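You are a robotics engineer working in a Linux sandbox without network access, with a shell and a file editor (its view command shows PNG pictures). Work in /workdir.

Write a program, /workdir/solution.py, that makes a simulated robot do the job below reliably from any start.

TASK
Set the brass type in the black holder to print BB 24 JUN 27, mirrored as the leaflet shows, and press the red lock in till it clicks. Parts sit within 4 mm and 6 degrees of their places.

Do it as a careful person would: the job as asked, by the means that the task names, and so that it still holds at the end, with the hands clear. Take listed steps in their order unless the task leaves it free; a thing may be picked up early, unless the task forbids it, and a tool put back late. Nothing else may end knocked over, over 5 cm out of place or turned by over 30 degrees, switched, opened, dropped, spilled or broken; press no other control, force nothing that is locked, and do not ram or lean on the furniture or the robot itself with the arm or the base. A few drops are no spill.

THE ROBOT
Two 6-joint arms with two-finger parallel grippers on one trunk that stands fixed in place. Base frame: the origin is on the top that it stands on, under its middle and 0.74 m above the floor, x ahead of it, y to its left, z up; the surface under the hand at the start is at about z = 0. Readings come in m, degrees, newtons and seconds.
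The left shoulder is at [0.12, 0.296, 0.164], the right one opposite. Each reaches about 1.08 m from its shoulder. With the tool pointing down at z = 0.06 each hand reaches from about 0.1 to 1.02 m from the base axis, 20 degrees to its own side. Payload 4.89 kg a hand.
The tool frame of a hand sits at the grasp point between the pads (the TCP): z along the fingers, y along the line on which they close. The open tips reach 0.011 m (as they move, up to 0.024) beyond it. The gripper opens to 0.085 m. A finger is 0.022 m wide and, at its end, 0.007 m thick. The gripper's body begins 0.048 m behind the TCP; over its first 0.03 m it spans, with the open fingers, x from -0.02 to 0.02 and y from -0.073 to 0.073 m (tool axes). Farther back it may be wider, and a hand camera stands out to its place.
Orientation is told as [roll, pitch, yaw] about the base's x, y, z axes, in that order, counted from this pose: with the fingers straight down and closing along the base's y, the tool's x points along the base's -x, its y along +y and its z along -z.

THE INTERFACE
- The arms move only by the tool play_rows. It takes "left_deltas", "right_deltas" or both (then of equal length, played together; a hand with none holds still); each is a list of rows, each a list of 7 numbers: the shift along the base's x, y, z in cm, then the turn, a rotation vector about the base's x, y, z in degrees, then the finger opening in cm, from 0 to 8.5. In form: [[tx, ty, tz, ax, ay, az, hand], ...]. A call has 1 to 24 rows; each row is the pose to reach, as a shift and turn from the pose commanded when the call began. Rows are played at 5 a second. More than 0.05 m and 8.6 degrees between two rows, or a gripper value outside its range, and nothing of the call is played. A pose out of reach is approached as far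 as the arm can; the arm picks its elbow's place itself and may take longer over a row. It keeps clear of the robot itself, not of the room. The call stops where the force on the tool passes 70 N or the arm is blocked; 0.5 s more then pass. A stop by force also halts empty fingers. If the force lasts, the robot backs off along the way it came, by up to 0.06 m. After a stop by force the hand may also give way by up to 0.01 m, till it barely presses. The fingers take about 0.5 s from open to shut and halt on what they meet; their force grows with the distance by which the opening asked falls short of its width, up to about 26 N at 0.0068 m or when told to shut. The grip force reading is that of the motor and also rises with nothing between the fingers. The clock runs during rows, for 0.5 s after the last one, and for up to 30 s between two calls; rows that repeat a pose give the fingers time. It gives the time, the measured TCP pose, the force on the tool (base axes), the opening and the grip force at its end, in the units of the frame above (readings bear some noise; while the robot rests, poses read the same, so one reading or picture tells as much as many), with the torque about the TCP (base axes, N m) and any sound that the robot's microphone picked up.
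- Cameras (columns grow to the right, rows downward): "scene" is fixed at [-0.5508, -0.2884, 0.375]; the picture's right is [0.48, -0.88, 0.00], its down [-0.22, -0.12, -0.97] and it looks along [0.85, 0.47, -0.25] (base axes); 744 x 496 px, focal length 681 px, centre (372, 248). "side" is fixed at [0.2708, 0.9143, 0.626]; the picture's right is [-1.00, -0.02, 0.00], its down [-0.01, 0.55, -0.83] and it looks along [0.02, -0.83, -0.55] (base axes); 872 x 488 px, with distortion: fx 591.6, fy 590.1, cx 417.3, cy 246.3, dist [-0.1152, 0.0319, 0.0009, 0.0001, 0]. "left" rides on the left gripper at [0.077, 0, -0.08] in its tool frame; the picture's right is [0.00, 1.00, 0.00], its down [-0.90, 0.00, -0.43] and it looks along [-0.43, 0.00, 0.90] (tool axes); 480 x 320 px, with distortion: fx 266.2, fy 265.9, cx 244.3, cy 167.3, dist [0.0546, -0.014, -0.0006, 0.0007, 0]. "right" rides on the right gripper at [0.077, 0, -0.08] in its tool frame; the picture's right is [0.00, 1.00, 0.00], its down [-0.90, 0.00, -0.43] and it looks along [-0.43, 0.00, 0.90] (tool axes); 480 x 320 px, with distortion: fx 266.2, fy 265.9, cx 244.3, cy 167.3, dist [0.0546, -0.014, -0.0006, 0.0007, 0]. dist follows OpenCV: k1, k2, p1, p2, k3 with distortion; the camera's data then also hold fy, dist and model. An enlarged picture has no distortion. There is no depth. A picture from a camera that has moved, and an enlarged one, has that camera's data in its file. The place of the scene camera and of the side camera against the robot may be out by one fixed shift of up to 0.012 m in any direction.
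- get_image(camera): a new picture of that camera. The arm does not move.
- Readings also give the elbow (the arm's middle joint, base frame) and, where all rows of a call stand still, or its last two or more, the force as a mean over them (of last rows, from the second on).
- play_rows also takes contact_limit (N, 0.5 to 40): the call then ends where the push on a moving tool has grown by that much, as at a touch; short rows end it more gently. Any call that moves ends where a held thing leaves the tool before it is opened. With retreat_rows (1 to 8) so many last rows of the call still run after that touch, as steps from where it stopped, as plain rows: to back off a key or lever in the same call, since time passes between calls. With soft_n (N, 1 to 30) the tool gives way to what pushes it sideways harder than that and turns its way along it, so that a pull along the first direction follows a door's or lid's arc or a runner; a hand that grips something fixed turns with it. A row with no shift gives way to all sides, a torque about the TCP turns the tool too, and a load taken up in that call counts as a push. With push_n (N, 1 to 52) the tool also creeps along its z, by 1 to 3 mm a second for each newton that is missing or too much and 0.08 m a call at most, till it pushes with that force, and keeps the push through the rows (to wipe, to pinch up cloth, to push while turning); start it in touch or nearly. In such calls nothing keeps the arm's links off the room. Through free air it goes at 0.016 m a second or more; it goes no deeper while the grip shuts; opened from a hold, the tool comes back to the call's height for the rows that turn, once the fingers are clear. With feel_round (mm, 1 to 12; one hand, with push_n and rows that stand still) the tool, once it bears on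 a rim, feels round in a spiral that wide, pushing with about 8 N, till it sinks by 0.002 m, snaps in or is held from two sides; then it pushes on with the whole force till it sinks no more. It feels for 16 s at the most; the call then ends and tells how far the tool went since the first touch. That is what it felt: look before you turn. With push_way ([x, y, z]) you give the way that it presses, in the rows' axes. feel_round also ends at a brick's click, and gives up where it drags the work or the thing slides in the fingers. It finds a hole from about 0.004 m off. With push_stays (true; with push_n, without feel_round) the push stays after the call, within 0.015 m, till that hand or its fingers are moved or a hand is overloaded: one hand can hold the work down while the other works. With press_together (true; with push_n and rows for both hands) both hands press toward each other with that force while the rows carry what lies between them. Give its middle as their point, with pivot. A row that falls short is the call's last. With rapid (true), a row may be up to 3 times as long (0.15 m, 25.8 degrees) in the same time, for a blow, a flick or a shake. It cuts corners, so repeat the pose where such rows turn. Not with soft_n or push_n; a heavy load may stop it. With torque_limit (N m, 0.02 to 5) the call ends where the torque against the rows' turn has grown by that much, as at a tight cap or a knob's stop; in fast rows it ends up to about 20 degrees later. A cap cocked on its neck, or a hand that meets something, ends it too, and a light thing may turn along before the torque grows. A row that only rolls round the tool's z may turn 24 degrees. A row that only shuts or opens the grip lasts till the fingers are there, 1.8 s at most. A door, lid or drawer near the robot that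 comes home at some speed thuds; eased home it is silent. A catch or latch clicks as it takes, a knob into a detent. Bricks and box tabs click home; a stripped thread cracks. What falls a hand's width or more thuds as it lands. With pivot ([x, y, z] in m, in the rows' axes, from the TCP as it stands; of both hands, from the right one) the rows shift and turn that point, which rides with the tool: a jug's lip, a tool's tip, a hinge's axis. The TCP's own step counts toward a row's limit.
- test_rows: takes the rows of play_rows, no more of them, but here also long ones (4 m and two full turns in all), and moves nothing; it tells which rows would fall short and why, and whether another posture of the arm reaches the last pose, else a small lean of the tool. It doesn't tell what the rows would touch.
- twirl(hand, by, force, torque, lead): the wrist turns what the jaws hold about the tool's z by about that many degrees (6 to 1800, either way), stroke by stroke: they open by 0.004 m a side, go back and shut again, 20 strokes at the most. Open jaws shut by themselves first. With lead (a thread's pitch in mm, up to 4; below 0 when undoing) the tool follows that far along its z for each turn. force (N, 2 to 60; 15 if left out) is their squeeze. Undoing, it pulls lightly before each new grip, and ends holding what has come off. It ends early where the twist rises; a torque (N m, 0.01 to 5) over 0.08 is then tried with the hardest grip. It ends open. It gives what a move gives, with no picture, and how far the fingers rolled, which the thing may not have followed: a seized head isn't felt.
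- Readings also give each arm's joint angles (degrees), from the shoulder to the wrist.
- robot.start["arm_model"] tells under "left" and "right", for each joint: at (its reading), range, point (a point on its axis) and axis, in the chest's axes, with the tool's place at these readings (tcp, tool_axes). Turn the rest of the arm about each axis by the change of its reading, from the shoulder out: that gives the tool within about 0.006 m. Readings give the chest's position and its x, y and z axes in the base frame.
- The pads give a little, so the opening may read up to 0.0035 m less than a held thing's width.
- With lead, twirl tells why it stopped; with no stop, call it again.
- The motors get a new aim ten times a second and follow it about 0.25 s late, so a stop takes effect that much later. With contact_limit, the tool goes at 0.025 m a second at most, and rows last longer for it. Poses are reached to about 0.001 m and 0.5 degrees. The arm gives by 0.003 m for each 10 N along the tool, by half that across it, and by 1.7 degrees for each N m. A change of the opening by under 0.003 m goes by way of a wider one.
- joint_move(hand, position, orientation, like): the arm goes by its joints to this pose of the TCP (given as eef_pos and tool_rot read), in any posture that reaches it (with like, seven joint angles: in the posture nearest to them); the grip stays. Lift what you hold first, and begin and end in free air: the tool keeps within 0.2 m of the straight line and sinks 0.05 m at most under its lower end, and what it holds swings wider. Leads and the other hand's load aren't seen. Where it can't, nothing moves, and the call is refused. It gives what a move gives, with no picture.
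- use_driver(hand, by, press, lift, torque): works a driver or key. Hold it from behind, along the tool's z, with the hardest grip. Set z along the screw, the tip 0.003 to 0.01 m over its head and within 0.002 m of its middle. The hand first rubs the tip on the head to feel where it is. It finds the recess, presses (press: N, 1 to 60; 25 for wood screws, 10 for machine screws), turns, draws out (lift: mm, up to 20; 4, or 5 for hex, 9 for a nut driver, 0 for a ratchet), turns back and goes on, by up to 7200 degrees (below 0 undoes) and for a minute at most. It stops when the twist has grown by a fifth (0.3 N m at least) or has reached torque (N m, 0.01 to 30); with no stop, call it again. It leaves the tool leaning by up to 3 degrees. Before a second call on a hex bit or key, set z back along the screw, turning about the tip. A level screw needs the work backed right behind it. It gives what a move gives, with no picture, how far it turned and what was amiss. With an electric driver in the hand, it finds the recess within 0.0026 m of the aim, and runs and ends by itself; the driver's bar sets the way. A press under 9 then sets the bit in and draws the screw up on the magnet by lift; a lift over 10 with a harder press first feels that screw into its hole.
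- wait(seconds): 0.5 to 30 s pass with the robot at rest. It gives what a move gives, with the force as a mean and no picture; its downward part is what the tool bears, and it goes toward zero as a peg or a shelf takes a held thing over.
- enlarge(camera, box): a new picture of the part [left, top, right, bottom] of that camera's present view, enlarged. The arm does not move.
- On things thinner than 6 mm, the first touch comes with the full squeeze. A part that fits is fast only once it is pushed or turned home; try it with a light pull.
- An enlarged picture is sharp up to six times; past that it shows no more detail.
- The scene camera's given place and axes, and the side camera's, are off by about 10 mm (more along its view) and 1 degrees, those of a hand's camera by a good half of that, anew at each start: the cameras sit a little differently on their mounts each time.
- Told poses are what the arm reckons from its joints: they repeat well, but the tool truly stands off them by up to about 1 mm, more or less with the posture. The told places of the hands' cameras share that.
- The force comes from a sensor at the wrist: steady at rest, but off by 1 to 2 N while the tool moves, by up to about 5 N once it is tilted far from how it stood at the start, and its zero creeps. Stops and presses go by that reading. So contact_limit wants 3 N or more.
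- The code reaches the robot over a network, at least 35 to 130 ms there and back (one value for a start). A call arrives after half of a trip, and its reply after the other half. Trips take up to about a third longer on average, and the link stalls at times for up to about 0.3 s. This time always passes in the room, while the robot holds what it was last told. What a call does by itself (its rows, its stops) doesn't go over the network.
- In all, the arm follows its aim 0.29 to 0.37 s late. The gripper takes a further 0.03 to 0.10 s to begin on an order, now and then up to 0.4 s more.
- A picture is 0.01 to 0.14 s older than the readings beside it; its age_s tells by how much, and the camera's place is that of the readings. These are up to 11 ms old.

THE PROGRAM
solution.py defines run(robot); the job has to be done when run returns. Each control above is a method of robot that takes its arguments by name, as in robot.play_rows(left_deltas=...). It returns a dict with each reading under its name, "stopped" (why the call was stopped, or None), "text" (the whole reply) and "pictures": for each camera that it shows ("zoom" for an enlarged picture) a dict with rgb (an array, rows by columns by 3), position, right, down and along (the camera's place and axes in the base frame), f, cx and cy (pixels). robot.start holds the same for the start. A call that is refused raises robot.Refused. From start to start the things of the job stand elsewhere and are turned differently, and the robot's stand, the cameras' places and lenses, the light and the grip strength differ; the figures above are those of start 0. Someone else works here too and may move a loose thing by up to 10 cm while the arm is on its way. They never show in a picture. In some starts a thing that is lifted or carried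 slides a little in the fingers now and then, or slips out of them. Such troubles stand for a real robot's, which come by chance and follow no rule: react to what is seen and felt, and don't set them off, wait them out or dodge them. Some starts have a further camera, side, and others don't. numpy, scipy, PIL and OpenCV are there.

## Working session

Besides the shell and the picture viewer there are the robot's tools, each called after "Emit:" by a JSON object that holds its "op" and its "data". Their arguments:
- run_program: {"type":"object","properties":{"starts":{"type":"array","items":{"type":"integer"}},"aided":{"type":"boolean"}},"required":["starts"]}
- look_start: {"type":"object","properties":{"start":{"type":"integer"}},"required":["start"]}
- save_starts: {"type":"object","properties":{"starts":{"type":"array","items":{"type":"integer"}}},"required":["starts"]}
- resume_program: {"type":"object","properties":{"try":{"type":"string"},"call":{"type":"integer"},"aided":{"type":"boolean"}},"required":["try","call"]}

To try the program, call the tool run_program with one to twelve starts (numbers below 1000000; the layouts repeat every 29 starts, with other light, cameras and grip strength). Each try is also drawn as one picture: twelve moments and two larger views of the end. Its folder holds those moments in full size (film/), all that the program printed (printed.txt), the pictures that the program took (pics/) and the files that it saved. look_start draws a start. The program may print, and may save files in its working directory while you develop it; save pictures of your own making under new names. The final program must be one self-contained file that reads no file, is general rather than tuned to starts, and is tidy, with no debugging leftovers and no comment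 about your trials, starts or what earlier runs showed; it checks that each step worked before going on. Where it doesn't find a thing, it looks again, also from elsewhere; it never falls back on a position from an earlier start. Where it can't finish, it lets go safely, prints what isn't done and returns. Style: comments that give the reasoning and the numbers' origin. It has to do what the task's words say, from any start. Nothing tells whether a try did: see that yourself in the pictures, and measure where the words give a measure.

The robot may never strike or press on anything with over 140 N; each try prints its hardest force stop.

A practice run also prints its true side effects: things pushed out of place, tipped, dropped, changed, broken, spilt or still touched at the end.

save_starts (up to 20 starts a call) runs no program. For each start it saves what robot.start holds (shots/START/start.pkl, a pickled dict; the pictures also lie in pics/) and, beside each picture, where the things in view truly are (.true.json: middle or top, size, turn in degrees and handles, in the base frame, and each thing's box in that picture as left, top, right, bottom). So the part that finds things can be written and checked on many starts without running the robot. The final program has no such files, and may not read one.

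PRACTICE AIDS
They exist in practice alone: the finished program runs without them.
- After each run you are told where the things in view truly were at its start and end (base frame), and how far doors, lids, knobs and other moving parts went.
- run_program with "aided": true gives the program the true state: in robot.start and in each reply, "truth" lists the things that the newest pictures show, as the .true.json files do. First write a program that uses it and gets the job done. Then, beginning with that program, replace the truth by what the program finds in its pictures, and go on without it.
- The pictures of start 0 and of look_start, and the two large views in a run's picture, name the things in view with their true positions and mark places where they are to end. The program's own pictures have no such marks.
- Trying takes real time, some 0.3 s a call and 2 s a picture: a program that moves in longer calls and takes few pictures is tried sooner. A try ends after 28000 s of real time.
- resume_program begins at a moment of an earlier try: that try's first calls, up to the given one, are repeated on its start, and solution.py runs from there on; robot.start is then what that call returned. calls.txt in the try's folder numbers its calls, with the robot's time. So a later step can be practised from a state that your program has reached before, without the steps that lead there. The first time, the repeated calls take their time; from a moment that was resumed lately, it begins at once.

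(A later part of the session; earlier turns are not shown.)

```bash
cd /workdir; cat mk.sh; wc -l src/*; cat src/1_head.py src/2_view.py
```

```text
#!/bin/sh
# build solution.py: "dev" keeps the debugging lines and the recorder
cd /workdir
if [ "$1" = dev ]; then cat src/*.py dev/rec.py > solution.py
else cat src/*.py | grep -v '# DEV$' | python3 -c "import sys,re;print(re.sub(r'\n{4,}','\n\n\n',sys.stdin.read()),end='')" > solution.py; fi
python3 -c "import solution" && rm -rf __pycache__
  205 src/1_head.py
  296 src/2_view.py
  372 src/3_find.py
  175 src/4_arm.py
  184 src/5_bench.py
  535 src/6_job.py
 1767 total
"""Set the date coder's brass type to print BB 24 JUN 27 and press the red lock home.

The hand cameras do all the seeing. Each is first calibrated on the holder, which is
screwed to the table. Every part is then read by its raised glyph, gripped across its
28 mm, measured again in the fingers together with the pocket, and lowered in by touch.
Lengths are in metres and angles in radians unless a comment says otherwise; a pose is
a 4 x 4 matrix in the base frame.
"""
import re
from dataclasses import dataclass
from functools import lru_cache, partial
from itertools import pairwise, product

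import cv2
import numpy as np
from scipy import ndimage
from scipy.optimize import least_squares, minimize
from scipy.spatial.transform import Rotation

MM = 0.001
DEG = np.pi / 180

# ---------------------------------------------------------------------------------------
# The things of the job. Their sizes were measured in enlarged hand-camera pictures.
# ---------------------------------------------------------------------------------------

# Part frame: origin in the middle, x along the line of print, y to the top of the
# letters, z out of the printing face.
LOCK = "lock"
WIDTH = {"2": 16, "3": 16, "4": 16, "5": 16, "7": 16, "BB": 30,
         "JAN": 44, "JUN": 44, "JUL": 44, LOCK: 20}
SIZE = {kind: np.array([width, 28, 34 if kind == LOCK else 26]) * MM
        for kind, width in WIDTH.items()}
SLUGS = [kind for kind in WIDTH if kind != LOCK]

# Steps 2 to 8 of the leaflet: from the holder's plain end to its red marks.
ROW = ["7", "2", "JUN", "4", "2", "BB", LOCK]

# Holder frame: origin on the table under the pocket's middle, x towards the red marks,
# y away from the label. A part stands right when its frame is parallel to this one.
POCKET = np.array([81.3, 14.75]) * MM    # half length, half width
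BLOCK = np.array([92.7, 22.2]) * MM     # half sizes of the black block
PLATE = np.array([[-114, -49], [114, 39]]) * MM
LABEL = np.array([[-75, -45], [75, -30.9]]) * MM
MARKS = [np.array([[62.5, y - 2.42], [78.8, y + 2.42]]) * MM for y in (-18.6, 18.6)]
SCREWS = np.array(list(product((-104, 104), (-39, 29), [10.15]))) * MM
PLATE_TOP, FLOOR, RIM, MARK_TOP = 8 * MM, 16 * MM, 26 * MM, 27 * MM
TRAY_FLOOR = 5 * MM

# The leaflet leans back at 60 degrees on a flat foot. Its frame: origin in the middle of
# the line where the sheet's plane meets the table, x along the print, y to the back.
LEAFLET_SLOPE = 60 * DEG
LEAFLET = np.array([420, 198, 265]) * MM

STROKE, RELIEF = 2.4 * MM, 1.9 * MM   # width and height of a glyph's strokes
LEGIBLE = np.sin(27 * DEG)            # from lower down, the strokes' flanks run together
BEVEL = 0.2 * MM                      # rounded corners make a body look this much smaller
WEDGE = 3 * MM, 6 * MM                # the lock's foot is chamfered this far in and up


def prism(profile, half_depth):
    """The corners of a profile in x and z, anticlockwise, at both its ends in y."""
    return np.array([[(x, y, z) for x, z in profile] for y in (-half_depth, half_depth)])


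def body(kind):
    """The prism that has a part's colour: all of it but a slug's black strokes."""
    x, y, z = SIZE[kind] / 2 - BEVEL
    if kind == LOCK:
        right = [(x - WEDGE[0], -z), (x, WEDGE[1] - z), (x, z)]
    else:
        right = [(x, -z - BEVEL), (x, z + BEVEL - RELIEF)]
    return prism(right + [(-x, z) for x, z in reversed(right)], y)


def arc(x, y, rx, ry, start, end):
    """Points on an elliptic arc, from start to end degrees."""
    angles = np.linspace(start, end, 9) * DEG
    return list(zip(x + rx * np.cos(angles), y + ry * np.sin(angles)))


# The middle lines of the strokes, mirrored as they stand on the slugs. The spare
# slugs are listed too, so that each is read as what it is and not as its nearest likeness.
LETTER_PITCH, FONT_UNIT = 13.7, 0.98 * MM
FONT = {
    "2": [arc(0, 5.3, 4.3, 4.35, 6, 200) + [(4.3, -9.65), (-4.3, -9.65)]],
    "3": [arc(0.1, 5.1, 3.85, 4.55, 20, 270), arc(0.1, -4.55, 4.35, 5.1, 90, 340)],
    "4": [[(-2.65, -9.65), (-2.65, 9.65), (4.25, -4.3), (-4.9, -4.3)]],
    "5": [[(-3.65, 9.65), (3.25, 9.65), (3.65, 0.9)] + arc(0.1, -3.6, 4.35, 6.0, 87, 336)],
    "7": [[(4.3, 9.65), (-4.3, 9.65), (1.75, -9.65)]],
    "A": [[(-4.35, -9.65), (0, 9.65), (4.35, -9.65)], [(-3, -3.9), (3, -3.9)]],
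    "B": [[(4.4, 0.55)] + arc(0.6, 5.1, 4.2, 4.55, 270, 90) + [(4.4, 9.65), (4.4, -9.65)]
          + arc(0.5, -4.55, 4.7, 5.1, 270, 90)],
    "J": [[(-3.75, 9.65)] + arc(0.35, -4.9, 4.1, 4.75, 180, 355)],
    "L": [[(4.3, 9.65), (4.3, -9.65), (-4.35, -9.65)]],
    "N": [[(-4.35, 9.65), (-4.35, -9.65), (4.35, 9.65), (4.35, -9.65)]],
    "U": [[(-4.35, 9.65)] + arc(0, -4.9, 4.35, 4.75, 180, 360) + [(4.35, 9.65)]],
}


# ---------------------------------------------------------------------------------------
# Poses
# ---------------------------------------------------------------------------------------

def pose_of(position=(0, 0, 0), turn=(0, 0, 0)):
    """The pose with this position and rotation vector."""
    pose = np.eye(4)
    pose[:3, :3] = Rotation.from_rotvec(turn).as_matrix()
    pose[:3, 3] = position
    return pose


def level(x, y, z, yaw):
    return pose_of((x, y, z), (0, 0, yaw))


def nudged(pose, step):
    """The pose shifted by step[:3] and turned by step[3:], both in its own axes."""
    return pose @ pose_of(step[:3], step[3:6])


def raised(pose, height):
    return pose_of((0, 0, height)) @ pose


def apply(pose, points):
    return np.asarray(points) @ pose[:3, :3].T + pose[:3, 3]


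def inverse(pose):
    return np.linalg.inv(pose)


def turn_of(pose):
    return Rotation.from_matrix(pose[:3, :3]).as_rotvec()


def yaw_of(pose):
    return np.arctan2(pose[1, 0], pose[0, 0])


def wrap(angle):
    return (angle + np.pi) % (2 * np.pi) - np.pi


def apart(a, b):
    """The level distance between two poses."""
    return np.linalg.norm(a[:2, 3] - b[:2, 3])


def between(a, b):
    """How far two poses are from each other, and the angle between them."""
    off = inverse(a) @ b
    return np.linalg.norm(off[:3, 3]), np.linalg.norm(turn_of(off))


# The turns that bring each face of a part down, the upright one first.
FACES = [pose_of(turn=np.array(turn) * DEG) for turn in
         [(0, 0, 0), (90, 0, 0), (0, 90, 0), (-90, 0, 0), (0, -90, 0), (180, 0, 0)]]


def resting_face(pose):
    return max(FACES, key=lambda face: face[2, :3] @ pose[2, :3])


def is_upright(pose):
    return resting_face(pose) is FACES[0]


def corners(size):
    return np.array(list(product((-0.5, 0.5), repeat=3))) * size


def outline(box, z):
    """The corners of a level rectangle, anticlockwise."""
    (x0, y0), (x1, y1) = box
    return np.array([(x0, y0, z), (x1, y0, z), (x1, y1, z), (x0, y1, z)])


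def box_distance(points, pose, size):
    """How far the points are from a box; below zero inside it."""
    beyond = np.abs(apply(inverse(pose), points)) - np.asarray(size) / 2
    return (np.linalg.norm(np.maximum(beyond, 0), axis=-1)
            + np.minimum(beyond.max(axis=-1), 0))


def tip_reach(opening):
    """How far the fingertips stand beyond the TCP, found by touching the table with them."""
    return np.interp(opening, [0.028, 0.038, 0.050, 0.085], [0.0237, 0.0227, 0.0207, 0.011])


def finger_sections(opening, padding=0.0):
    """For each finger, the corners of its cross sections from tip to palm, in tool axes."""
    inner, tip = opening / 2 / MM, tip_reach(opening) / MM
    # Half width, inner y, outer y and z in mm, as the side camera shows the gripper.
    sections = [(11, inner, inner + 8, tip + padding / MM), (12, inner, inner + 14, tip - 14),
                (13.5, inner, inner + 19, tip - 32), (19.5, inner - 3, inner + 40, tip - 44),
                (20, 5, 73, -48), (20, 5, 73, -78)]
    pad = padding / MM
    return np.array([[[(x * (half + pad), side * y, z) for x in (-1, 1) for y in (near, far + pad)]
                      for half, near, far, z in sections] for side in (-1, 1)]) * MM


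def fmt(pose):  # DEV
    return (pose[:3, 3] * 1000).round(2).tolist(), (turn_of(pose) / DEG).round(2).tolist()  # DEV


# ---------------------------------------------------------------------------------------
# Pictures and edge fitting
# ---------------------------------------------------------------------------------------

def camera_pose(picture):
    axes = np.stack([picture["right"], picture["down"], picture["along"]], axis=1)
    return pose_of(picture["position"], Rotation.from_matrix(axes).as_rotvec())


def paint(image, pixels, value=1):
    """Fill the convex hull of these pixel positions, to a sixteenth of a pixel."""
    fine = np.clip(np.asarray(pixels) * 16, -1e6, 1e6).round().astype(np.int32)
    cv2.fillConvexPoly(image, cv2.convexHull(fine), value, shift=4)
    return image


class Camera:
    """A hand camera: its told mount on the tool, and what calibration adds to that."""

    def __init__(self, picture, tool):
        self.mount = inverse(tool) @ camera_pose(picture)
        self.f, self.centre = picture["f"], np.array([picture["cx"], picture["cy"]])
        self.size = np.array(picture["rgb"].shape[1::-1])
        self.error = np.zeros(6)
        self.balance = np.ones(3)

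    def learn_colour_cast(self, rgb):
        """The brighter half of a wide view is nearly all bare table, which is grey."""
        light = rgb.mean(axis=2)
        table = np.median(rgb[(light >= np.median(light)) & (light < 245)], axis=0)
        if np.isfinite(table).all():
            self.balance = table.mean() / np.maximum(table, 1)


class View:
    """An enlarged, and so undistorted, picture from a hand camera."""

    def __init__(self, picture, camera, opening):
        self.rgb = picture["rgb"]
        self.f = picture["f"]
        self.centre = np.array([picture["cx"], picture["cy"]]) - 0.5
        self.camera, self.opening = camera, opening
        self.told = camera_pose(picture)
        self.tool = self.told @ inverse(camera.mount)

    @property
    def eye(self):
        return nudged(self.told, self.camera.error)

    @property
    def colour(self):
        return (self.rgb * self.camera.balance).astype(np.float32)

    def project(self, points, eye=None):
        seen = apply(inverse(self.eye if eye is None else eye), points)
        return seen[..., :2] / np.maximum(seen[..., 2:], 0.01) * self.f + self.centre

    def ground(self, pixels, z):
        """Where the rays through these pixels meet the level z."""
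        eye, flat = self.eye, (np.asarray(pixels, float) - self.centre) / self.f
        rays = flat @ eye[:3, :2].T + eye[:3, 2]
        return eye[:3, 3] + rays * (z - eye[2, 3]) / np.minimum(rays[..., 2:], -0.05)

    @property
    def light(self):
        """Brightness without blue, in which brass stands out best from its black strokes."""
        return self.colour[..., :2].mean(axis=2)

    def pixel_size(self, points):
        return np.linalg.norm(points - self.eye[:3, 3], axis=-1) / self.f

    def sight(self, point):
        """The direction from a point to the camera."""
        way = self.eye[:3, 3] - point
        return way / np.linalg.norm(way)

    def facing(self, pose):
        """The sine of the angle at which the camera looks onto a part's top."""
        return self.sight(pose[:3, 3]) @ pose[:3, 2]

    def blank(self):
        return np.zeros(self.rgb.shape[:2], np.uint8)

    def silhouette(self, pose, size):
        return paint(self.blank(), self.project(apply(pose, corners(size))))

    def fingers(self):
        """The pixels that the camera's own fingers and their links may cover."""
        mask = self.blank()
        for finger in finger_sections(self.opening, 1.5 * MM):
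            for pair in pairwise(finger):
                paint(mask, self.project(apply(self.tool, np.vstack(pair))))
        return mask

    def shows(self, points):
        """Whether all these points lie in the picture and clear of the fingers."""
        cols, rows = self.project(points).round().astype(int).T
        inside = (cols >= 0) & (rows >= 0) & (cols < self.rgb.shape[1]) & (rows < self.rgb.shape[0])
        return bool(inside.all() and not self.fingers()[rows, cols].any())

    def flatten(self, image, pose, half, step):
        """The image as it lies on a pose's x-y plane: x runs with the columns, y with the rows."""
        cols, rows = np.round(np.asarray(half) / step).astype(int)
        to_plane = [[step, 0, -cols * step], [0, step, -rows * step], [0, 0, 0], [0, 0, 1]]
        lens = [[self.f, 0, self.centre[0]], [0, self.f, self.centre[1]], [0, 0, 1]]
        warp = lens @ (inverse(self.eye) @ pose)[:3] @ to_plane
        return cv2.warpPerspective(image, warp, (2 * cols + 1, 2 * rows + 1),
                                   flags=cv2.INTER_LINEAR | cv2.WARP_INVERSE_MAP)


def grid(half, step):
    """The x and y of each pixel of a flattened image."""
    counts = np.round(np.asarray(half) / step).astype(int)
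    return np.stack(np.meshgrid(*[np.arange(-n, n + 1) * step for n in counts]), axis=-1)


# How a model edge shows: as a mix of red, green and blue that grows outwards across it.
# With ANY, it shows as a change of colour in whatever direction.
DARK, RED, BRASS, ANY = (0.5, 0.5, 0.0), (-1.0, 0.5, 0.5), (0.25, -1.0, 0.75), (0.0, 0.0, 0.0)


def edge(start, end, inner, mix, spacing):
    """Samples along a straight edge, as rows of point, direction, inner point and mix."""
    length = np.linalg.norm(end - start)
    shares = np.linspace(0.12, 0.88, max(3, int(length / spacing)))
    return np.array([[*(start + share * (end - start)), *(end - start) / length, *inner, *mix]
                     for share in shares])


def prism_edges(ends, eye, contour_mix, crease_mix, spacing):
    """The edges of a prism that show from eye. Blunt creases don't."""
    sides = np.roll(ends[0], -1, axis=0) - ends[0]
    normals = np.cross([0, 1, 0], sides) / np.linalg.norm(sides, axis=1, keepdims=True)
    facing = np.sum((eye - ends[0]) * normals, axis=1) > 0
    caps = eye[1] < ends[0, 0, 1], eye[1] > ends[1, 0, 1]
    edges = []
    for i in range(len(sides)):
        edges += [(end[i - 1], end[i], facing[i - 1], cap) for end, cap in zip(ends, caps)]
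        if facing[i - 1] != facing[i] or normals[i - 1] @ normals[i] < 0.7:
            edges.append((*ends[:, i], facing[i - 1], facing[i]))
    return np.vstack([edge(start, end, ends.mean(axis=(0, 1)), mix, spacing)
                      for start, end, *faces in edges
                      if (mix := (None, contour_mix, crease_mix)[sum(faces)])])


def block_edges(eye):
    """The holder's black block against its grey plate."""
    profile = outline([(-BLOCK[0], PLATE_TOP), (BLOCK[0], RIM)], 0)[:, :2]
    return prism_edges(prism(profile, BLOCK[1]), eye, DARK, None, 3 * MM)


def holder_edges(eye):
    """The block, the red marks, the label and the screws' sockets."""
    found = [block_edges(eye)]
    for box, z, mix, spacing in [(MARKS[0], MARK_TOP, RED, MM), (MARKS[1], MARK_TOP, RED, MM),
                                 (LABEL, PLATE_TOP, ANY, 4 * MM)]:
        ring = outline(box, z)
        found += [edge(ring[i - 1], ring[i], ring.mean(axis=0), mix, spacing) for i in range(4)]
    for screw, angle in product(SCREWS, np.arange(12) * 30 * DEG):
        out = np.array([np.cos(angle), np.sin(angle), 0])
        found.append([*(screw + 1.7 * MM * out), -out[1], out[0], 0, *screw, *DARK])
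    return np.vstack(found)


@lru_cache(None)
def draw_glyphs(kind, step, margin=0.0):
    """A slug's face, less a margin: 1 on the strokes, 0 on brass."""
    points = grid(SIZE[kind][:2] / 2 - margin, step)
    nearest = np.full(points.shape[:2], np.inf)
    for index, letter in enumerate(kind):
        shift = ((len(kind) - 1) / 2 - index) * LETTER_PITCH
        for stroke in FONT[letter]:
            line = (np.array(stroke) + [shift, 0]) * FONT_UNIT
            for a, b in zip(line, line[1:]):
                share = np.clip((points - a) @ (b - a) / ((b - a) @ (b - a)), 0, 1)
                gap = np.linalg.norm(points - a - share[..., None] * (b - a), axis=-1)
                nearest = np.minimum(nearest, gap)
    return np.clip((STROKE / 2 - nearest) / step + 0.5, 0, 1).astype(np.float32)


@lru_cache(None)
def glyph_contour(kind):
    """Points about 1 mm apart round the strokes, and the outward normals there."""
    step = 0.1 * MM
    face = ndimage.gaussian_filter(draw_glyphs(kind, step), 1.5)
    rings = cv2.findContours((face > 0.5).astype(np.uint8), cv2.RETR_LIST,
                             cv2.CHAIN_APPROX_NONE)[0]
    pixels = np.vstack([ring[::9, 0] for ring in rings])
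    at = tuple(pixels.T[::-1])
    slope = np.stack([g[at] for g in np.gradient(face)[::-1]], axis=1)
    steepness = np.linalg.norm(slope, axis=1, keepdims=True)
    normals = -slope / steepness
    exact = pixels + normals * (face[at][:, None] - 0.5) / steepness
    return (exact - (np.array(face.shape[::-1]) - 1) / 2) * step, normals


def glyph_edges(kind, eye):
    """A stroke's flank is black too, so on the eye's side the edge lies at its foot."""
    points, normals = glyph_contour(kind)
    facing = np.sum((eye[:2] - points) * normals, axis=1) > 0
    z, flat = SIZE[kind][2] / 2 - RELIEF * facing, np.zeros(len(points))
    return np.column_stack([points, z, -normals[:, 1], normals[:, 0], flat,
                            points - normals * MM, z, np.tile(DARK, (len(points), 1))])


def part_edges(kind, eye):
    if kind == LOCK:
        return prism_edges(body(kind), eye, RED, ANY, MM)
    edges = prism_edges(body(kind), eye, BRASS, ANY, MM)
    if eye[2] > LEGIBLE * np.linalg.norm(eye):
        return np.vstack([edges, glyph_edges(kind, eye)])
    # At a lower angle the strokes hide each other, and the face's contour behind them.
    top = body(kind)[..., 2].max()
    return edges[(eye[2] < top) | (edges[:, 2] < top - 0.1 * MM) | ~edges[:, 9:].any(axis=1)]


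class Matches:
    """Where a model's edges really lie in a view, sought within reach of a guessed pose."""

    def __init__(self, view, pose, model, reach, hidden):
        edges = model(apply(inverse(pose), view.eye[:3, 3]))
        at, ahead, inner = (view.project(apply(pose, points)) for points in
                            (edges[:, :3], edges[:, :3] + MM * edges[:, 3:6], edges[:, 6:9]))
        along = (ahead - at) / np.linalg.norm(ahead - at, axis=1, keepdims=True)
        across = along[:, ::-1] * [1, -1]
        across *= np.where(np.sum((at - inner) * across, axis=1) < 0, -1, 1)[:, None]
        scale = view.pixel_size(apply(pose, edges[:, :3]))
        span = max(2.0, reach / np.median(scale)) if len(edges) else 2.0

        # Colour profiles across each edge, in half pixels, each the mean of three lines.
        steps = np.arange(-int(2 * span) - 6, int(2 * span) + 7) / 2
        lines = (at[:, None] + steps[:, None] * across[:, None]).astype(np.float32)
        colour = view.colour
        profiles = np.mean([cv2.remap(colour, lines + (shift * along[:, None]).astype(np.float32),
                                      None, cv2.INTER_LINEAR) for shift in (-1, 0, 1)], axis=0)
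        slopes = 2 * ndimage.gaussian_filter1d(profiles, 2.0, axis=1, order=1)
        mix = edges[:, None, 9:]
        strength = np.where(mix.any(axis=2), np.sum(slopes * mix, axis=2),
                            np.linalg.norm(slopes, axis=2) / np.sqrt(3))

        # The strongest step wins, with a lean to the nearer one.
        peaks = (strength >= np.roll(strength, 1, 1)) & (strength >= np.roll(strength, -1, 1))
        favour = np.where(np.abs(steps) <= span, 1 - 0.5 * (steps / span) ** 2, 0)
        best = np.clip(np.argmax(strength * peaks * favour, axis=1), 1, len(steps) - 2)
        before, top, after = (strength[np.arange(len(best)), best + i] for i in (-1, 0, 1))
        fraction = 0.25 * (before - after) / np.minimum(before - 2 * top + after, -1e-6)
        offset = steps[best] + np.clip(fraction, -0.25, 0.25)

        shown = cv2.remap(1 - hidden, lines[:, [len(steps) // 2]], None, cv2.INTER_NEAREST) > 0
        inside = np.all((lines[:, [0, -1]] > 1) & (lines[:, [0, -1]] < view.camera.size - 2),
                        axis=(1, 2))
        visible = inside & shown[:, 0]
        good = visible & (top > 1.5) & (np.abs(steps[best]) <= span)   # 1.5: above the grain
        self.view, self.sought = view, int(visible.sum())
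        self.points, self.across, self.scale = edges[good, :3], across[good], scale[good]
        self.found = (at + offset[:, None] * across)[good]

    def misfit(self, pose, eye=None):
        """For each edge sample, how far the model at this pose lies from it."""
        miss = self.view.project(apply(pose, self.points), eye) - self.found
        return np.sum(miss * self.across, axis=1) * self.scale

    def agreement(self, pose):
        """The share of the edges in sight that fit to within 0.3 mm or one pixel."""
        fits = np.abs(self.misfit(pose)) < np.maximum(0.3 * MM, self.scale)
        return fits.sum() / max(self.sought, 20)


def solve(misfit, spread, tolerance, start=None):
    """The step that fits best, where each of its numbers is expected within its spread.

    Edges that miss by much more than the tolerance count less and less (Cauchy weights),
    since shadows, glints and other things also make edges.
    """
    spread = np.asarray(spread, float)
    units = np.zeros(len(spread)) if start is None else start / spread
    for _ in range(6):
        miss = misfit(units * spread)
        slopes = np.stack([(misfit((units + 0.01 * axis) * spread) - miss) / 0.01
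                           for axis in np.eye(len(spread))], axis=1)
        weights = 1 / (tolerance ** 2 + miss ** 2) / 4   # neighbouring samples err alike
        units -= np.linalg.solve(slopes.T @ (slopes * weights[:, None]) + np.eye(len(spread)),
                                 slopes.T @ (miss * weights) + units)
    return units * spread


def fit(view, guess, model, spread, reaches, hidden):
    """Refine a pose on its edges. Gives the pose and the share of edges that agree."""
    step = np.zeros(6)
    for reach in reaches:
        matches = Matches(view, nudged(guess, step), model, reach, hidden)
        step = solve(lambda s: matches.misfit(nudged(guess, s)), spread, reach / 5, step)
    pose = nudged(guess, step)
    return pose, matches.agreement(pose)
```

```bash
cd /workdir; cat src/3_find.py
```

```text
# ---------------------------------------------------------------------------------------
# Finding the things
# ---------------------------------------------------------------------------------------

@dataclass(eq=False)
class Part:
    kind: str
    pose: np.ndarray


def sketch(half, step, patches):
    """A template of rectangles, each given as middle x, y, width, height in mm and value."""
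    points = grid(half, step) / MM
    template = np.zeros(points.shape[:2], np.float32)
    for x, y, width, height, value in patches:
        template[np.all(np.abs(points - [x, y]) <= [width / 2, height / 2], axis=2)] = value
    return cv2.GaussianBlur(template, (0, 0), 0.8)


def best_match(view, image, frames, reach, step, templates, allowed):
    """Slide each template over each frame's plane, with its middle on allowed pixels.

    Gives the best normalised correlation, that template's name and its pose.
    """
    best = (0.0, None, None)
    span = np.full(2, round(reach / step))
    for frame in frames:
        gate = view.flatten(allowed, frame, span * step, step)
        for name, template in templates.items():
            half = span + np.array(template.shape[::-1]) // 2
            patch = view.flatten(image, frame, half * step, step)
            scores = cv2.matchTemplate(patch, template, cv2.TM_CCOEFF_NORMED)
            _, score, _, at = cv2.minMaxLoc(scores * gate)
            if score > best[0]:
                shift = (at - span) * step
                best = (score, name, frame @ pose_of((*shift, 0)))
    return best


def find_holder(view, near=None):
    """The empty holder's pose as this view shows it, or None."""
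    step, height = 2 * MM, (RIM + PLATE_TOP) / 2
    # The block's length seems to vary: its end walls show, and the camera may be 15 mm off.
    templates = {scale: sketch((0.116, 0.038), step, [(0, 0, *2 * BLOCK / MM * [scale, 1], -1)])
                 for scale in (0.94, 1, 1.05, 1.1)}
    if near is None:
        middle, reach = view.ground(view.camera.size * [0.5, 0.35], height), 0.3
        frames = [level(*middle, yaw) for yaw in np.arange(0, 180, 5) * DEG]
    else:
        frames, reach = [level(*near[:2, 3], height, yaw_of(near))], 0.04
    # In logarithms a brown tray is not taken for black. What is off the picture counts as grey.
    light = np.log(view.light + 20)
    score, _, found = best_match(view, light - np.median(light), frames, reach, step, templates,
                                 1 - view.fingers())
    if score < 0.6:
        return None
    spread = [0.015, 0.015, 0.015, 0.02, 0.02, 0.05]
    guesses = [pose_of(view.sight(found[:3, 3]) * nearer) @ raised(found, -height)
               for nearer in np.array([-16, -8, 0, 8, 16]) * MM]
    block, _ = max((fit(view, guess, block_edges, spread, [6 * MM, 4 * MM, 2 * MM], view.fingers())
                    for guess in guesses), key=lambda result: result[1])
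    # The block is the same both ways round; the wrong way, only 0.6 of the edges fit.
    fits = [fit(view, block @ level(0, 0, 0, turn), holder_edges, spread,
                [2 * MM, 1.5 * MM, MM], view.fingers()) for turn in (0, np.pi)]
    pose, agreement = max(fits, key=lambda result: result[1])
    whole = view.shows(apply(pose, outline([-BLOCK, BLOCK], RIM)))
    return pose if whole and agreement > (0.6 if near is None else 0.8) else None


def calibrate(views, sightings):
    """Find the camera's error on its mount: the one with which all sightings are of one holder.

    Gives that error, the holder's pose and how far the worst sighting lies from it.
    """
    first = level(*sightings[0][:2, 3], 0, yaw_of(sightings[0]))
    # Twice the told errors of a mount; the holder lies flat on the table.
    spread = np.array([0.012] * 3 + [1.2 * DEG] * 3 + [0.02, 0.02, 0.5 * MM, 0.001, 0.001, 0.05])
    # The arm stands up to 1 mm off its told pose, and a view tells yaw better than tilt.
    scatter = np.array([0.5 * MM] * 3 + [0.4 * DEG, 0.4 * DEG, 0.1 * DEG])

    def misses(step):
        offs = [inverse(nudged(first, step[6:])) @ nudged(view.told, step[:6])
                @ inverse(view.eye) @ pose for view, pose in zip(views, sightings)]
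        return np.array([np.r_[off[:3, 3], turn_of(off)] for off in offs])

    best = least_squares(lambda units: np.r_[np.ravel(misses(units * spread) / scatter), units],
                         np.zeros(12), loss="soft_l1").x * spread
    holder = nudged(first, best[6:])
    worst = np.linalg.norm(misses(best)[:, :3], axis=1).max()
    return best[:6], level(*holder[:2, 3], 0, yaw_of(holder)), worst


def leaflet_print(step):
    """How dark the leaflet's numbers and drawings are, in mm from the sheet's middle."""
    patches = [(-35, 140, 330, 20, 0.4),                                      # the title
               (-160, 58, 68, 24, 1), (80, -74, 68, 24, 1), (160, -80, 72, 28, 1)]   # holders
    for number in range(8):
        x, y = number % 5 * 80 - 160, 133 * (number < 5) - 150
        patches.append((x - 32, y + 132, 13, 22, 1))                          # the step's number
        if number:
            patches += [(x, y + 48, 78, 40, 0.6), (x, y + 72, 16, 26, 1.2),   # its drawing
                        (x + 25, y + 132, 15, 22, 1.2)]                       # its part
    return sketch((0.21, 0.15), step, patches)


def find_leaflet(views):
    """The leaflet's pose: the plane on which the views look most like its print. Or None."""
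    step = 4 * MM

    def detail(image, size):
        return cv2.GaussianBlur(image, (0, 0), size / 6) - cv2.GaussianBlur(image, (0, 0), size)

    template = detail(leaflet_print(step), 4)
    # Brass, red and black are all dark in blue.
    images = [np.clip(detail(-np.log(view.colour[..., 2] + 20), 9), -0.5, 0.5)
              * (1 - cv2.dilate(view.fingers(), np.ones((15, 15)))) for view in views]

    def sheet(x, y, yaw, half_width):
        plane = level(x, y, 0, yaw) @ pose_of(turn=(LEAFLET_SLOPE, 0, 0)) @ pose_of((0, 0.15, 0))
        return sum(view.flatten(image, plane, (half_width, 0.15), step)
                   for view, image in zip(views, images))

    def likeness(place, half_width=0.21, method=cv2.TM_CCOEFF_NORMED):
        return cv2.matchTemplate(sheet(*place, half_width), template, method)[0]

    # It faces the robot, to within 40 degrees; the sideways shift comes out of the matching.
    places = list(product(np.arange(0.3, 0.7, 0.008), [0], np.arange(-130, -49, 4) * DEG))
    scores = np.array([likeness(place, 0.65, cv2.TM_CCORR) for place in places])
    index, column = np.unravel_index(scores.argmax(), scores.shape)
    x, y, yaw = places[index]
    shift = (column - scores.shape[1] // 2) * step
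    rough = np.array([x + shift * np.cos(yaw), y + shift * np.sin(yaw), yaw])
    simplex = np.vstack([rough, rough + np.diag([0.004, 0.004, 0.03])])
    best = minimize(lambda place: -likeness(place)[0], rough, method="Nelder-Mead",
                    options={"initial_simplex": simplex, "xatol": 0.0005})
    return level(*best.x[:2], 0, best.x[2]) if -best.fun > 0.45 else None


def tint(view, kind):
    """A mask of what has this part's colour. The brown trays lie between red and brass in hue."""
    red, green, blue = cv2.GaussianBlur(view.colour, (0, 0), 0.8).transpose(2, 0, 1)
    yellow, ruddy = green - blue, red - green
    if kind == LOCK:   # its sides mirror the table, and pale to a fifth of their redness
        mask = (ruddy > 0.15 * red + 5) & (yellow < 0.28 * ruddy)
    else:
        mask = (yellow > 0.11 * green + 6) & (yellow > 1.3 * ruddy) & (red > 0.9 * green)
    return mask.astype(np.uint8)


def bare_table(view):
    """A mask of what is light and grey."""
    light, colour = view.light, view.colour
    grey = np.abs(colour[..., 0] - colour[..., 2]) < 0.15 * light
    return (grey & (light > 0.5 * np.percentile(light, 75))).astype(np.uint8)


def widened(view, mask, margin):
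    """The mask grown by about this much on the table."""
    pixels = margin * view.f / view.eye[2, 3]
    return (cv2.distanceTransform(1 - mask, cv2.DIST_L2, 3) <= max(pixels, 1)).astype(np.uint8)


def blobs(view, mask, least=100 * MM ** 2):
    """The mask's patches, largest first: each as its outline on the table and its own mask.

    The least area is under a quarter of the smallest face of a part.
    """
    rings = cv2.findContours(widened(view, mask, MM), cv2.RETR_EXTERNAL, cv2.CHAIN_APPROX_SIMPLE)[0]
    found = []
    for ring in sorted(rings, key=cv2.contourArea, reverse=True):
        blob = paint(view.blank(), ring[:, 0])
        points = view.ground(cv2.convexHull(ring)[:, 0], 0.02)
        if np.count_nonzero(blob & mask) * view.pixel_size(points).mean() ** 2 >= least:
            found.append((points, blob))
    return found


GLYPH_LEVEL = pose_of((0, 0, 13 * MM - RELIEF / 2))   # in a slug: halfway up its strokes


def match_glyph(view, kinds, poses, reach, allowed):
    """The slug that fits best when slid about from these poses: its score, kind and pose."""
    step = 0.6 * MM
    templates = {kind: -cv2.GaussianBlur(draw_glyphs(kind, step, MM), (0, 0), 1) for kind in kinds}
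    image = cv2.GaussianBlur(view.light, (0, 0), 0.4 * step / view.pixel_size(poses[0][:3, 3]))
    image = np.log(image + 10)   # evens out the hand's shadow
    frames = [pose @ GLYPH_LEVEL for pose in poses]
    score, kind, frame = best_match(view, image, frames, reach, step, templates, allowed)
    return score, kind, kind and frame @ inverse(GLYPH_LEVEL)


def ribs(view, pose):
    """How much the lock's top repeats itself, as its four ribs do at 6 mm: 1 at the most."""
    step = 0.1 * MM
    top = view.flatten(np.log(view.colour[..., 0] + 10), pose @ pose_of((0, 0, SIZE[LOCK][2] / 2)),
                       (6 * MM, 12 * MM), step)
    profile = ndimage.gaussian_laplace(np.median(top, axis=1), 2.5)   # brings out thin lines
    periods = profile[:-1].reshape(4, -1)[:, 8:-8]
    periods -= periods.mean(axis=1, keepdims=True)
    periods /= np.linalg.norm(periods, axis=1, keepdims=True) + 1e-9
    return (periods @ periods.T)[np.triu_indices(4, 1)].mean()


def fit_part(view, kind, guess, spread, hidden, bench):
    """Refine a part's pose. Gives it and the share of its edges in sight that agree."""
    def model(eye):
        edges = part_edges(kind, eye)
        return edges[bench.in_sight(view, guess, edges[:, :3])]

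    return fit(view, guess, model, spread, [2 * MM, 1.4 * MM, 0.8 * MM, 0.6 * MM], hidden)


def lying(pose):
    """The spread of a part that lies still: it may shift, but turn only about the vertical."""
    return np.r_[[4 * MM] * 3, 0.3 * DEG + 5 * DEG * pose[2, :3] ** 2]


def fit_outlines(sightings, kind, starts, tilt, bench):
    """Fit a part's body to its patches of colour, from each of these poses.

    A sighting is a view, the patch in it and its hidden pixels. Body and patch are compared
    by how far they reach in 24 directions. Gives misses and poses, the best first.
    """
    directions = np.array([(np.cos(a), np.sin(a)) for a in np.arange(0, 360, 15) * DEG]).T
    shape = np.vstack(body(kind))
    views, patches, hidden = zip(*sightings)
    eyes = [view.eye for view in views]
    scales = np.array([[view.pixel_size(starts[0][:3, 3])] for view in views])
    extents = [(np.argwhere(patch)[:, ::-1] @ directions).max(axis=0) for patch in patches]

    def pixels(pose):
        return np.array([view.project(apply(pose, shape), eye) for view, eye in zip(views, eyes)])

    def shown(pose):
        """For each view and direction, whether the corner that reaches farthest is in sight."""
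        flags = []
        for view, mask, at in zip(views, hidden, pixels(pose).astype(np.float32)):
            clear = cv2.remap(1 - mask, at[None], None, cv2.INTER_NEAREST)[0] > 0
            flags.append((clear & bench.in_sight(view, pose, shape))[np.argmax(at @ directions, 0)])
        return np.array(flags)

    def misfit(start, strict, step):
        """The body may reach past the colour where it is hidden; the colour never past the body."""
        miss = ((pixels(nudged(start, step)) @ directions).max(axis=1) - extents) * scales
        return np.where(strict | (miss < 0), miss, 0.1 * miss).ravel()

    fits = []
    for start in starts:
        up, step, strict = start[2, :3] ** 2, None, True
        spread = np.r_[0.02 * (1 - up) + (3 * MM + 0.05 * tilt) * up, tilt + 30 * DEG * up]
        for tolerance in (5 * MM, 1.5 * MM, 0.6 * MM):
            step = solve(partial(misfit, start, strict), spread, tolerance, step)
            strict = shown(nudged(start, step))
        miss = misfit(start, strict, step)
        fits.append((np.abs(np.minimum(miss, 2 * MM)).mean(), nudged(start, step)))
    return sorted(fits, key=lambda result: result[0])


def patch_at(view, kind, spot, hidden):
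    """The mask of the patch of this part's colour that lies at the spot, or None."""
    mask = tint(view, kind) & (1 - hidden)
    mask = cv2.morphologyEx(mask, cv2.MORPH_OPEN, np.ones((3, 3), np.uint8))   # without glints
    near = [(np.linalg.norm((points.mean(axis=0) - spot)[:2]), blob & mask)
            for points, blob in blobs(view, mask)]
    distance, patch = min(near, key=lambda item: item[0], default=(np.inf, None))
    return patch if distance < 0.04 else None


def find_slugs(view, hidden, bench):
    """The upright slugs in an enlarged view."""
    found, mask = [], tint(view, SLUGS[0]) & (1 - hidden)
    while patches := blobs(view, mask):
        points, explained = patches[0]
        middle, reach = points.mean(axis=0), min(np.ptp(points, axis=0).max() / 2 + 0.01, 0.06)
        height = bench.floor(middle) + SIZE[SLUGS[0]][2] / 2
        poses = [level(*middle[:2], height, yaw) for yaw in np.arange(0, 360, 6) * DEG]
        score, kind, pose = match_glyph(view, SLUGS, poses, reach,
                                        widened(view, explained, 4 * MM) & (1 - hidden))
        if score > 0.72:   # the right glyph scores about 0.9, the likest wrong one up to 0.7
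            pose, agreement = fit_part(view, kind, pose, lying(pose), hidden, bench)
            cover = widened(view, view.silhouette(pose, SIZE[kind]), 2 * MM)
            if agreement > 0.45 and (cover & explained & mask).any():
                found.append(Part(kind, pose))
                explained = cover
        mask &= 1 - explained
    return found


def find_lock(view, spot, hidden, bench):
    """A list with the lock, if it stands upright at the spot."""
    patch = patch_at(view, LOCK, spot, hidden)
    if patch is None:
        return []
    height = bench.floor(spot) + SIZE[LOCK][2] / 2
    middle = view.ground(np.argwhere(patch).mean(axis=0)[::-1], height)
    starts = [level(*middle, yaw) for yaw in np.arange(0, 180, 30) * DEG]
    miss, pose = fit_outlines([(view, patch, hidden)], LOCK, starts, 0.3 * DEG, bench)[0]
    pose, agreement = fit_part(view, LOCK, pose, lying(pose), hidden, bench)
    dbg("  lock", round(miss / MM, 2), round(agreement, 2))  # DEV
    return [Part(LOCK, pose)] if miss < 1.5 * MM and agreement > 0.5 and ribs(view, pose) > 0.5 else []


def face_up(views, kind, poses):
    """Of these poses, the one at which the glyph shows; else the one that hides it best."""
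    scores = [max((match_glyph(view, [kind], [pose], 2 * MM, 1 - view.blank())[0]
                   for view in views if view.facing(pose) > LEGIBLE), default=0) for pose in poses]
    dbg("  evidence", np.round(scores[:8], 2).tolist(), round(max(scores), 2))  # DEV
    if max(scores) > 0.55:
        return poses[np.argmax(scores)]
    return min(poses, key=lambda pose: max(view.facing(pose) for view in views))


def find_fallen(views, hidden, kind, spot, bench):
    """A part that lies at the spot on any face, or leans, from views all round it.

    Gives by how much its outline misses and the part; or None.
    """
    sightings = [(view, patch, mask) for view, mask in zip(views, hidden)
                 if (patch := patch_at(view, kind, spot, mask)) is not None]
    if len(sightings) < 2:
        return None
    starts = [level(*spot, yaw) @ face for face in FACES[:3] for yaw in np.arange(0, 180, 45) * DEG]
    fits = fit_outlines(sightings, kind, starts, 20 * DEG, bench)
    dbg("  fallen", kind, len(sightings), [round(float(miss) / MM, 2) for miss, _ in fits[:5]])  # DEV
    # But for the lock's wedge, the outline is the same after a half turn about any axis.
    middle = pose_of((0, 0, 0 if kind == LOCK else -RELIEF / 2))
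    flips = [middle @ pose_of(turn=turn) @ inverse(middle) for turn in np.pi * np.eye(4, 3)]
    poses = [pose @ flip for miss, pose in fits if miss < fits[0][0] + 0.3 * MM for flip in flips]
    if kind == LOCK:
        fits = fit_outlines(sightings, kind, poses, 20 * DEG, bench)
        dbg("  fallen", kind, len(sightings), [round(float(miss) / MM, 2) for miss, _ in fits[:5]])  # DEV
    least, pose = fits[0]
    if least > 1.2 * MM:
        return None
    if kind != LOCK:
        pose = face_up(views, kind, poses)
    # What seems to lean by under 6 degrees lies flat.
    flat = level(*pose[:3, 3], yaw_of(pose @ inverse(resting_face(pose)))) @ resting_face(pose)
    return least, Part(kind, flat if between(flat, pose)[1] < 6 * DEG else pose)


def slide_onto_colour(view, kind, guess, reach):
    """The guess, shifted on its level to where it covers most of its colour; and that share."""
    span = int(reach / view.pixel_size(guess[:3, 3]))
    shape = paint(view.blank(), view.project(apply(guess, np.vstack(body(kind)))))
    # A face that mirrors the light shows white. That counts too, but is not enough by itself.
    colour = np.pad(np.maximum(tint(view, kind), 0.55 * (view.rgb[..., 0] >= 250)), span)
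    covered = cv2.matchTemplate(np.float32(colour), np.float32(shape), cv2.TM_CCORR)
    # Where black strokes leave the place open, the least shift wins.
    shift = np.linalg.norm(grid((1, 1), 1 / span), axis=2)
    _, most, _, at = cv2.minMaxLoc(covered / max(shape.sum(), 1) - 0.06 * shift)
    middle = view.ground(view.project(guess[:3, 3]) + at - span, guess[2, 3])
    return pose_of(middle - guess[:3, 3]) @ guess, most


def refind(view, kind, guess, spread, reach, bench):
    """A part's pose near the guess, or None where the view doesn't show it there."""
    REC.note("refind", kind, guess, spread, reach, snapshot(bench))  # DEV
    if kind != LOCK and view.facing(guess) > LEGIBLE:
        poses = [guess @ level(0, 0, rise * spread[2], turn * spread[5])
                 for rise, turn in [(0, 0), (0, -1), (0, 1), (-1.3, 0), (1.3, 0)]]
        score, found, pose = match_glyph(view, SLUGS, poses, reach, 1 - view.blank())
    else:
        (pose, score), found = slide_onto_colour(view, kind, guess, reach), kind
    if score < 0.6 or found != kind:
        dbg("  refind", kind, "score", round(score, 2), found)  # DEV
        return None
    pose, agreement = fit_part(view, kind, pose, spread, view.blank(), bench)
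    dbg("  refind", kind, round(score, 2), round(agreement, 2), fmt(inverse(guess) @ pose))  # DEV
    return pose if agreement > 0.5 else None
```

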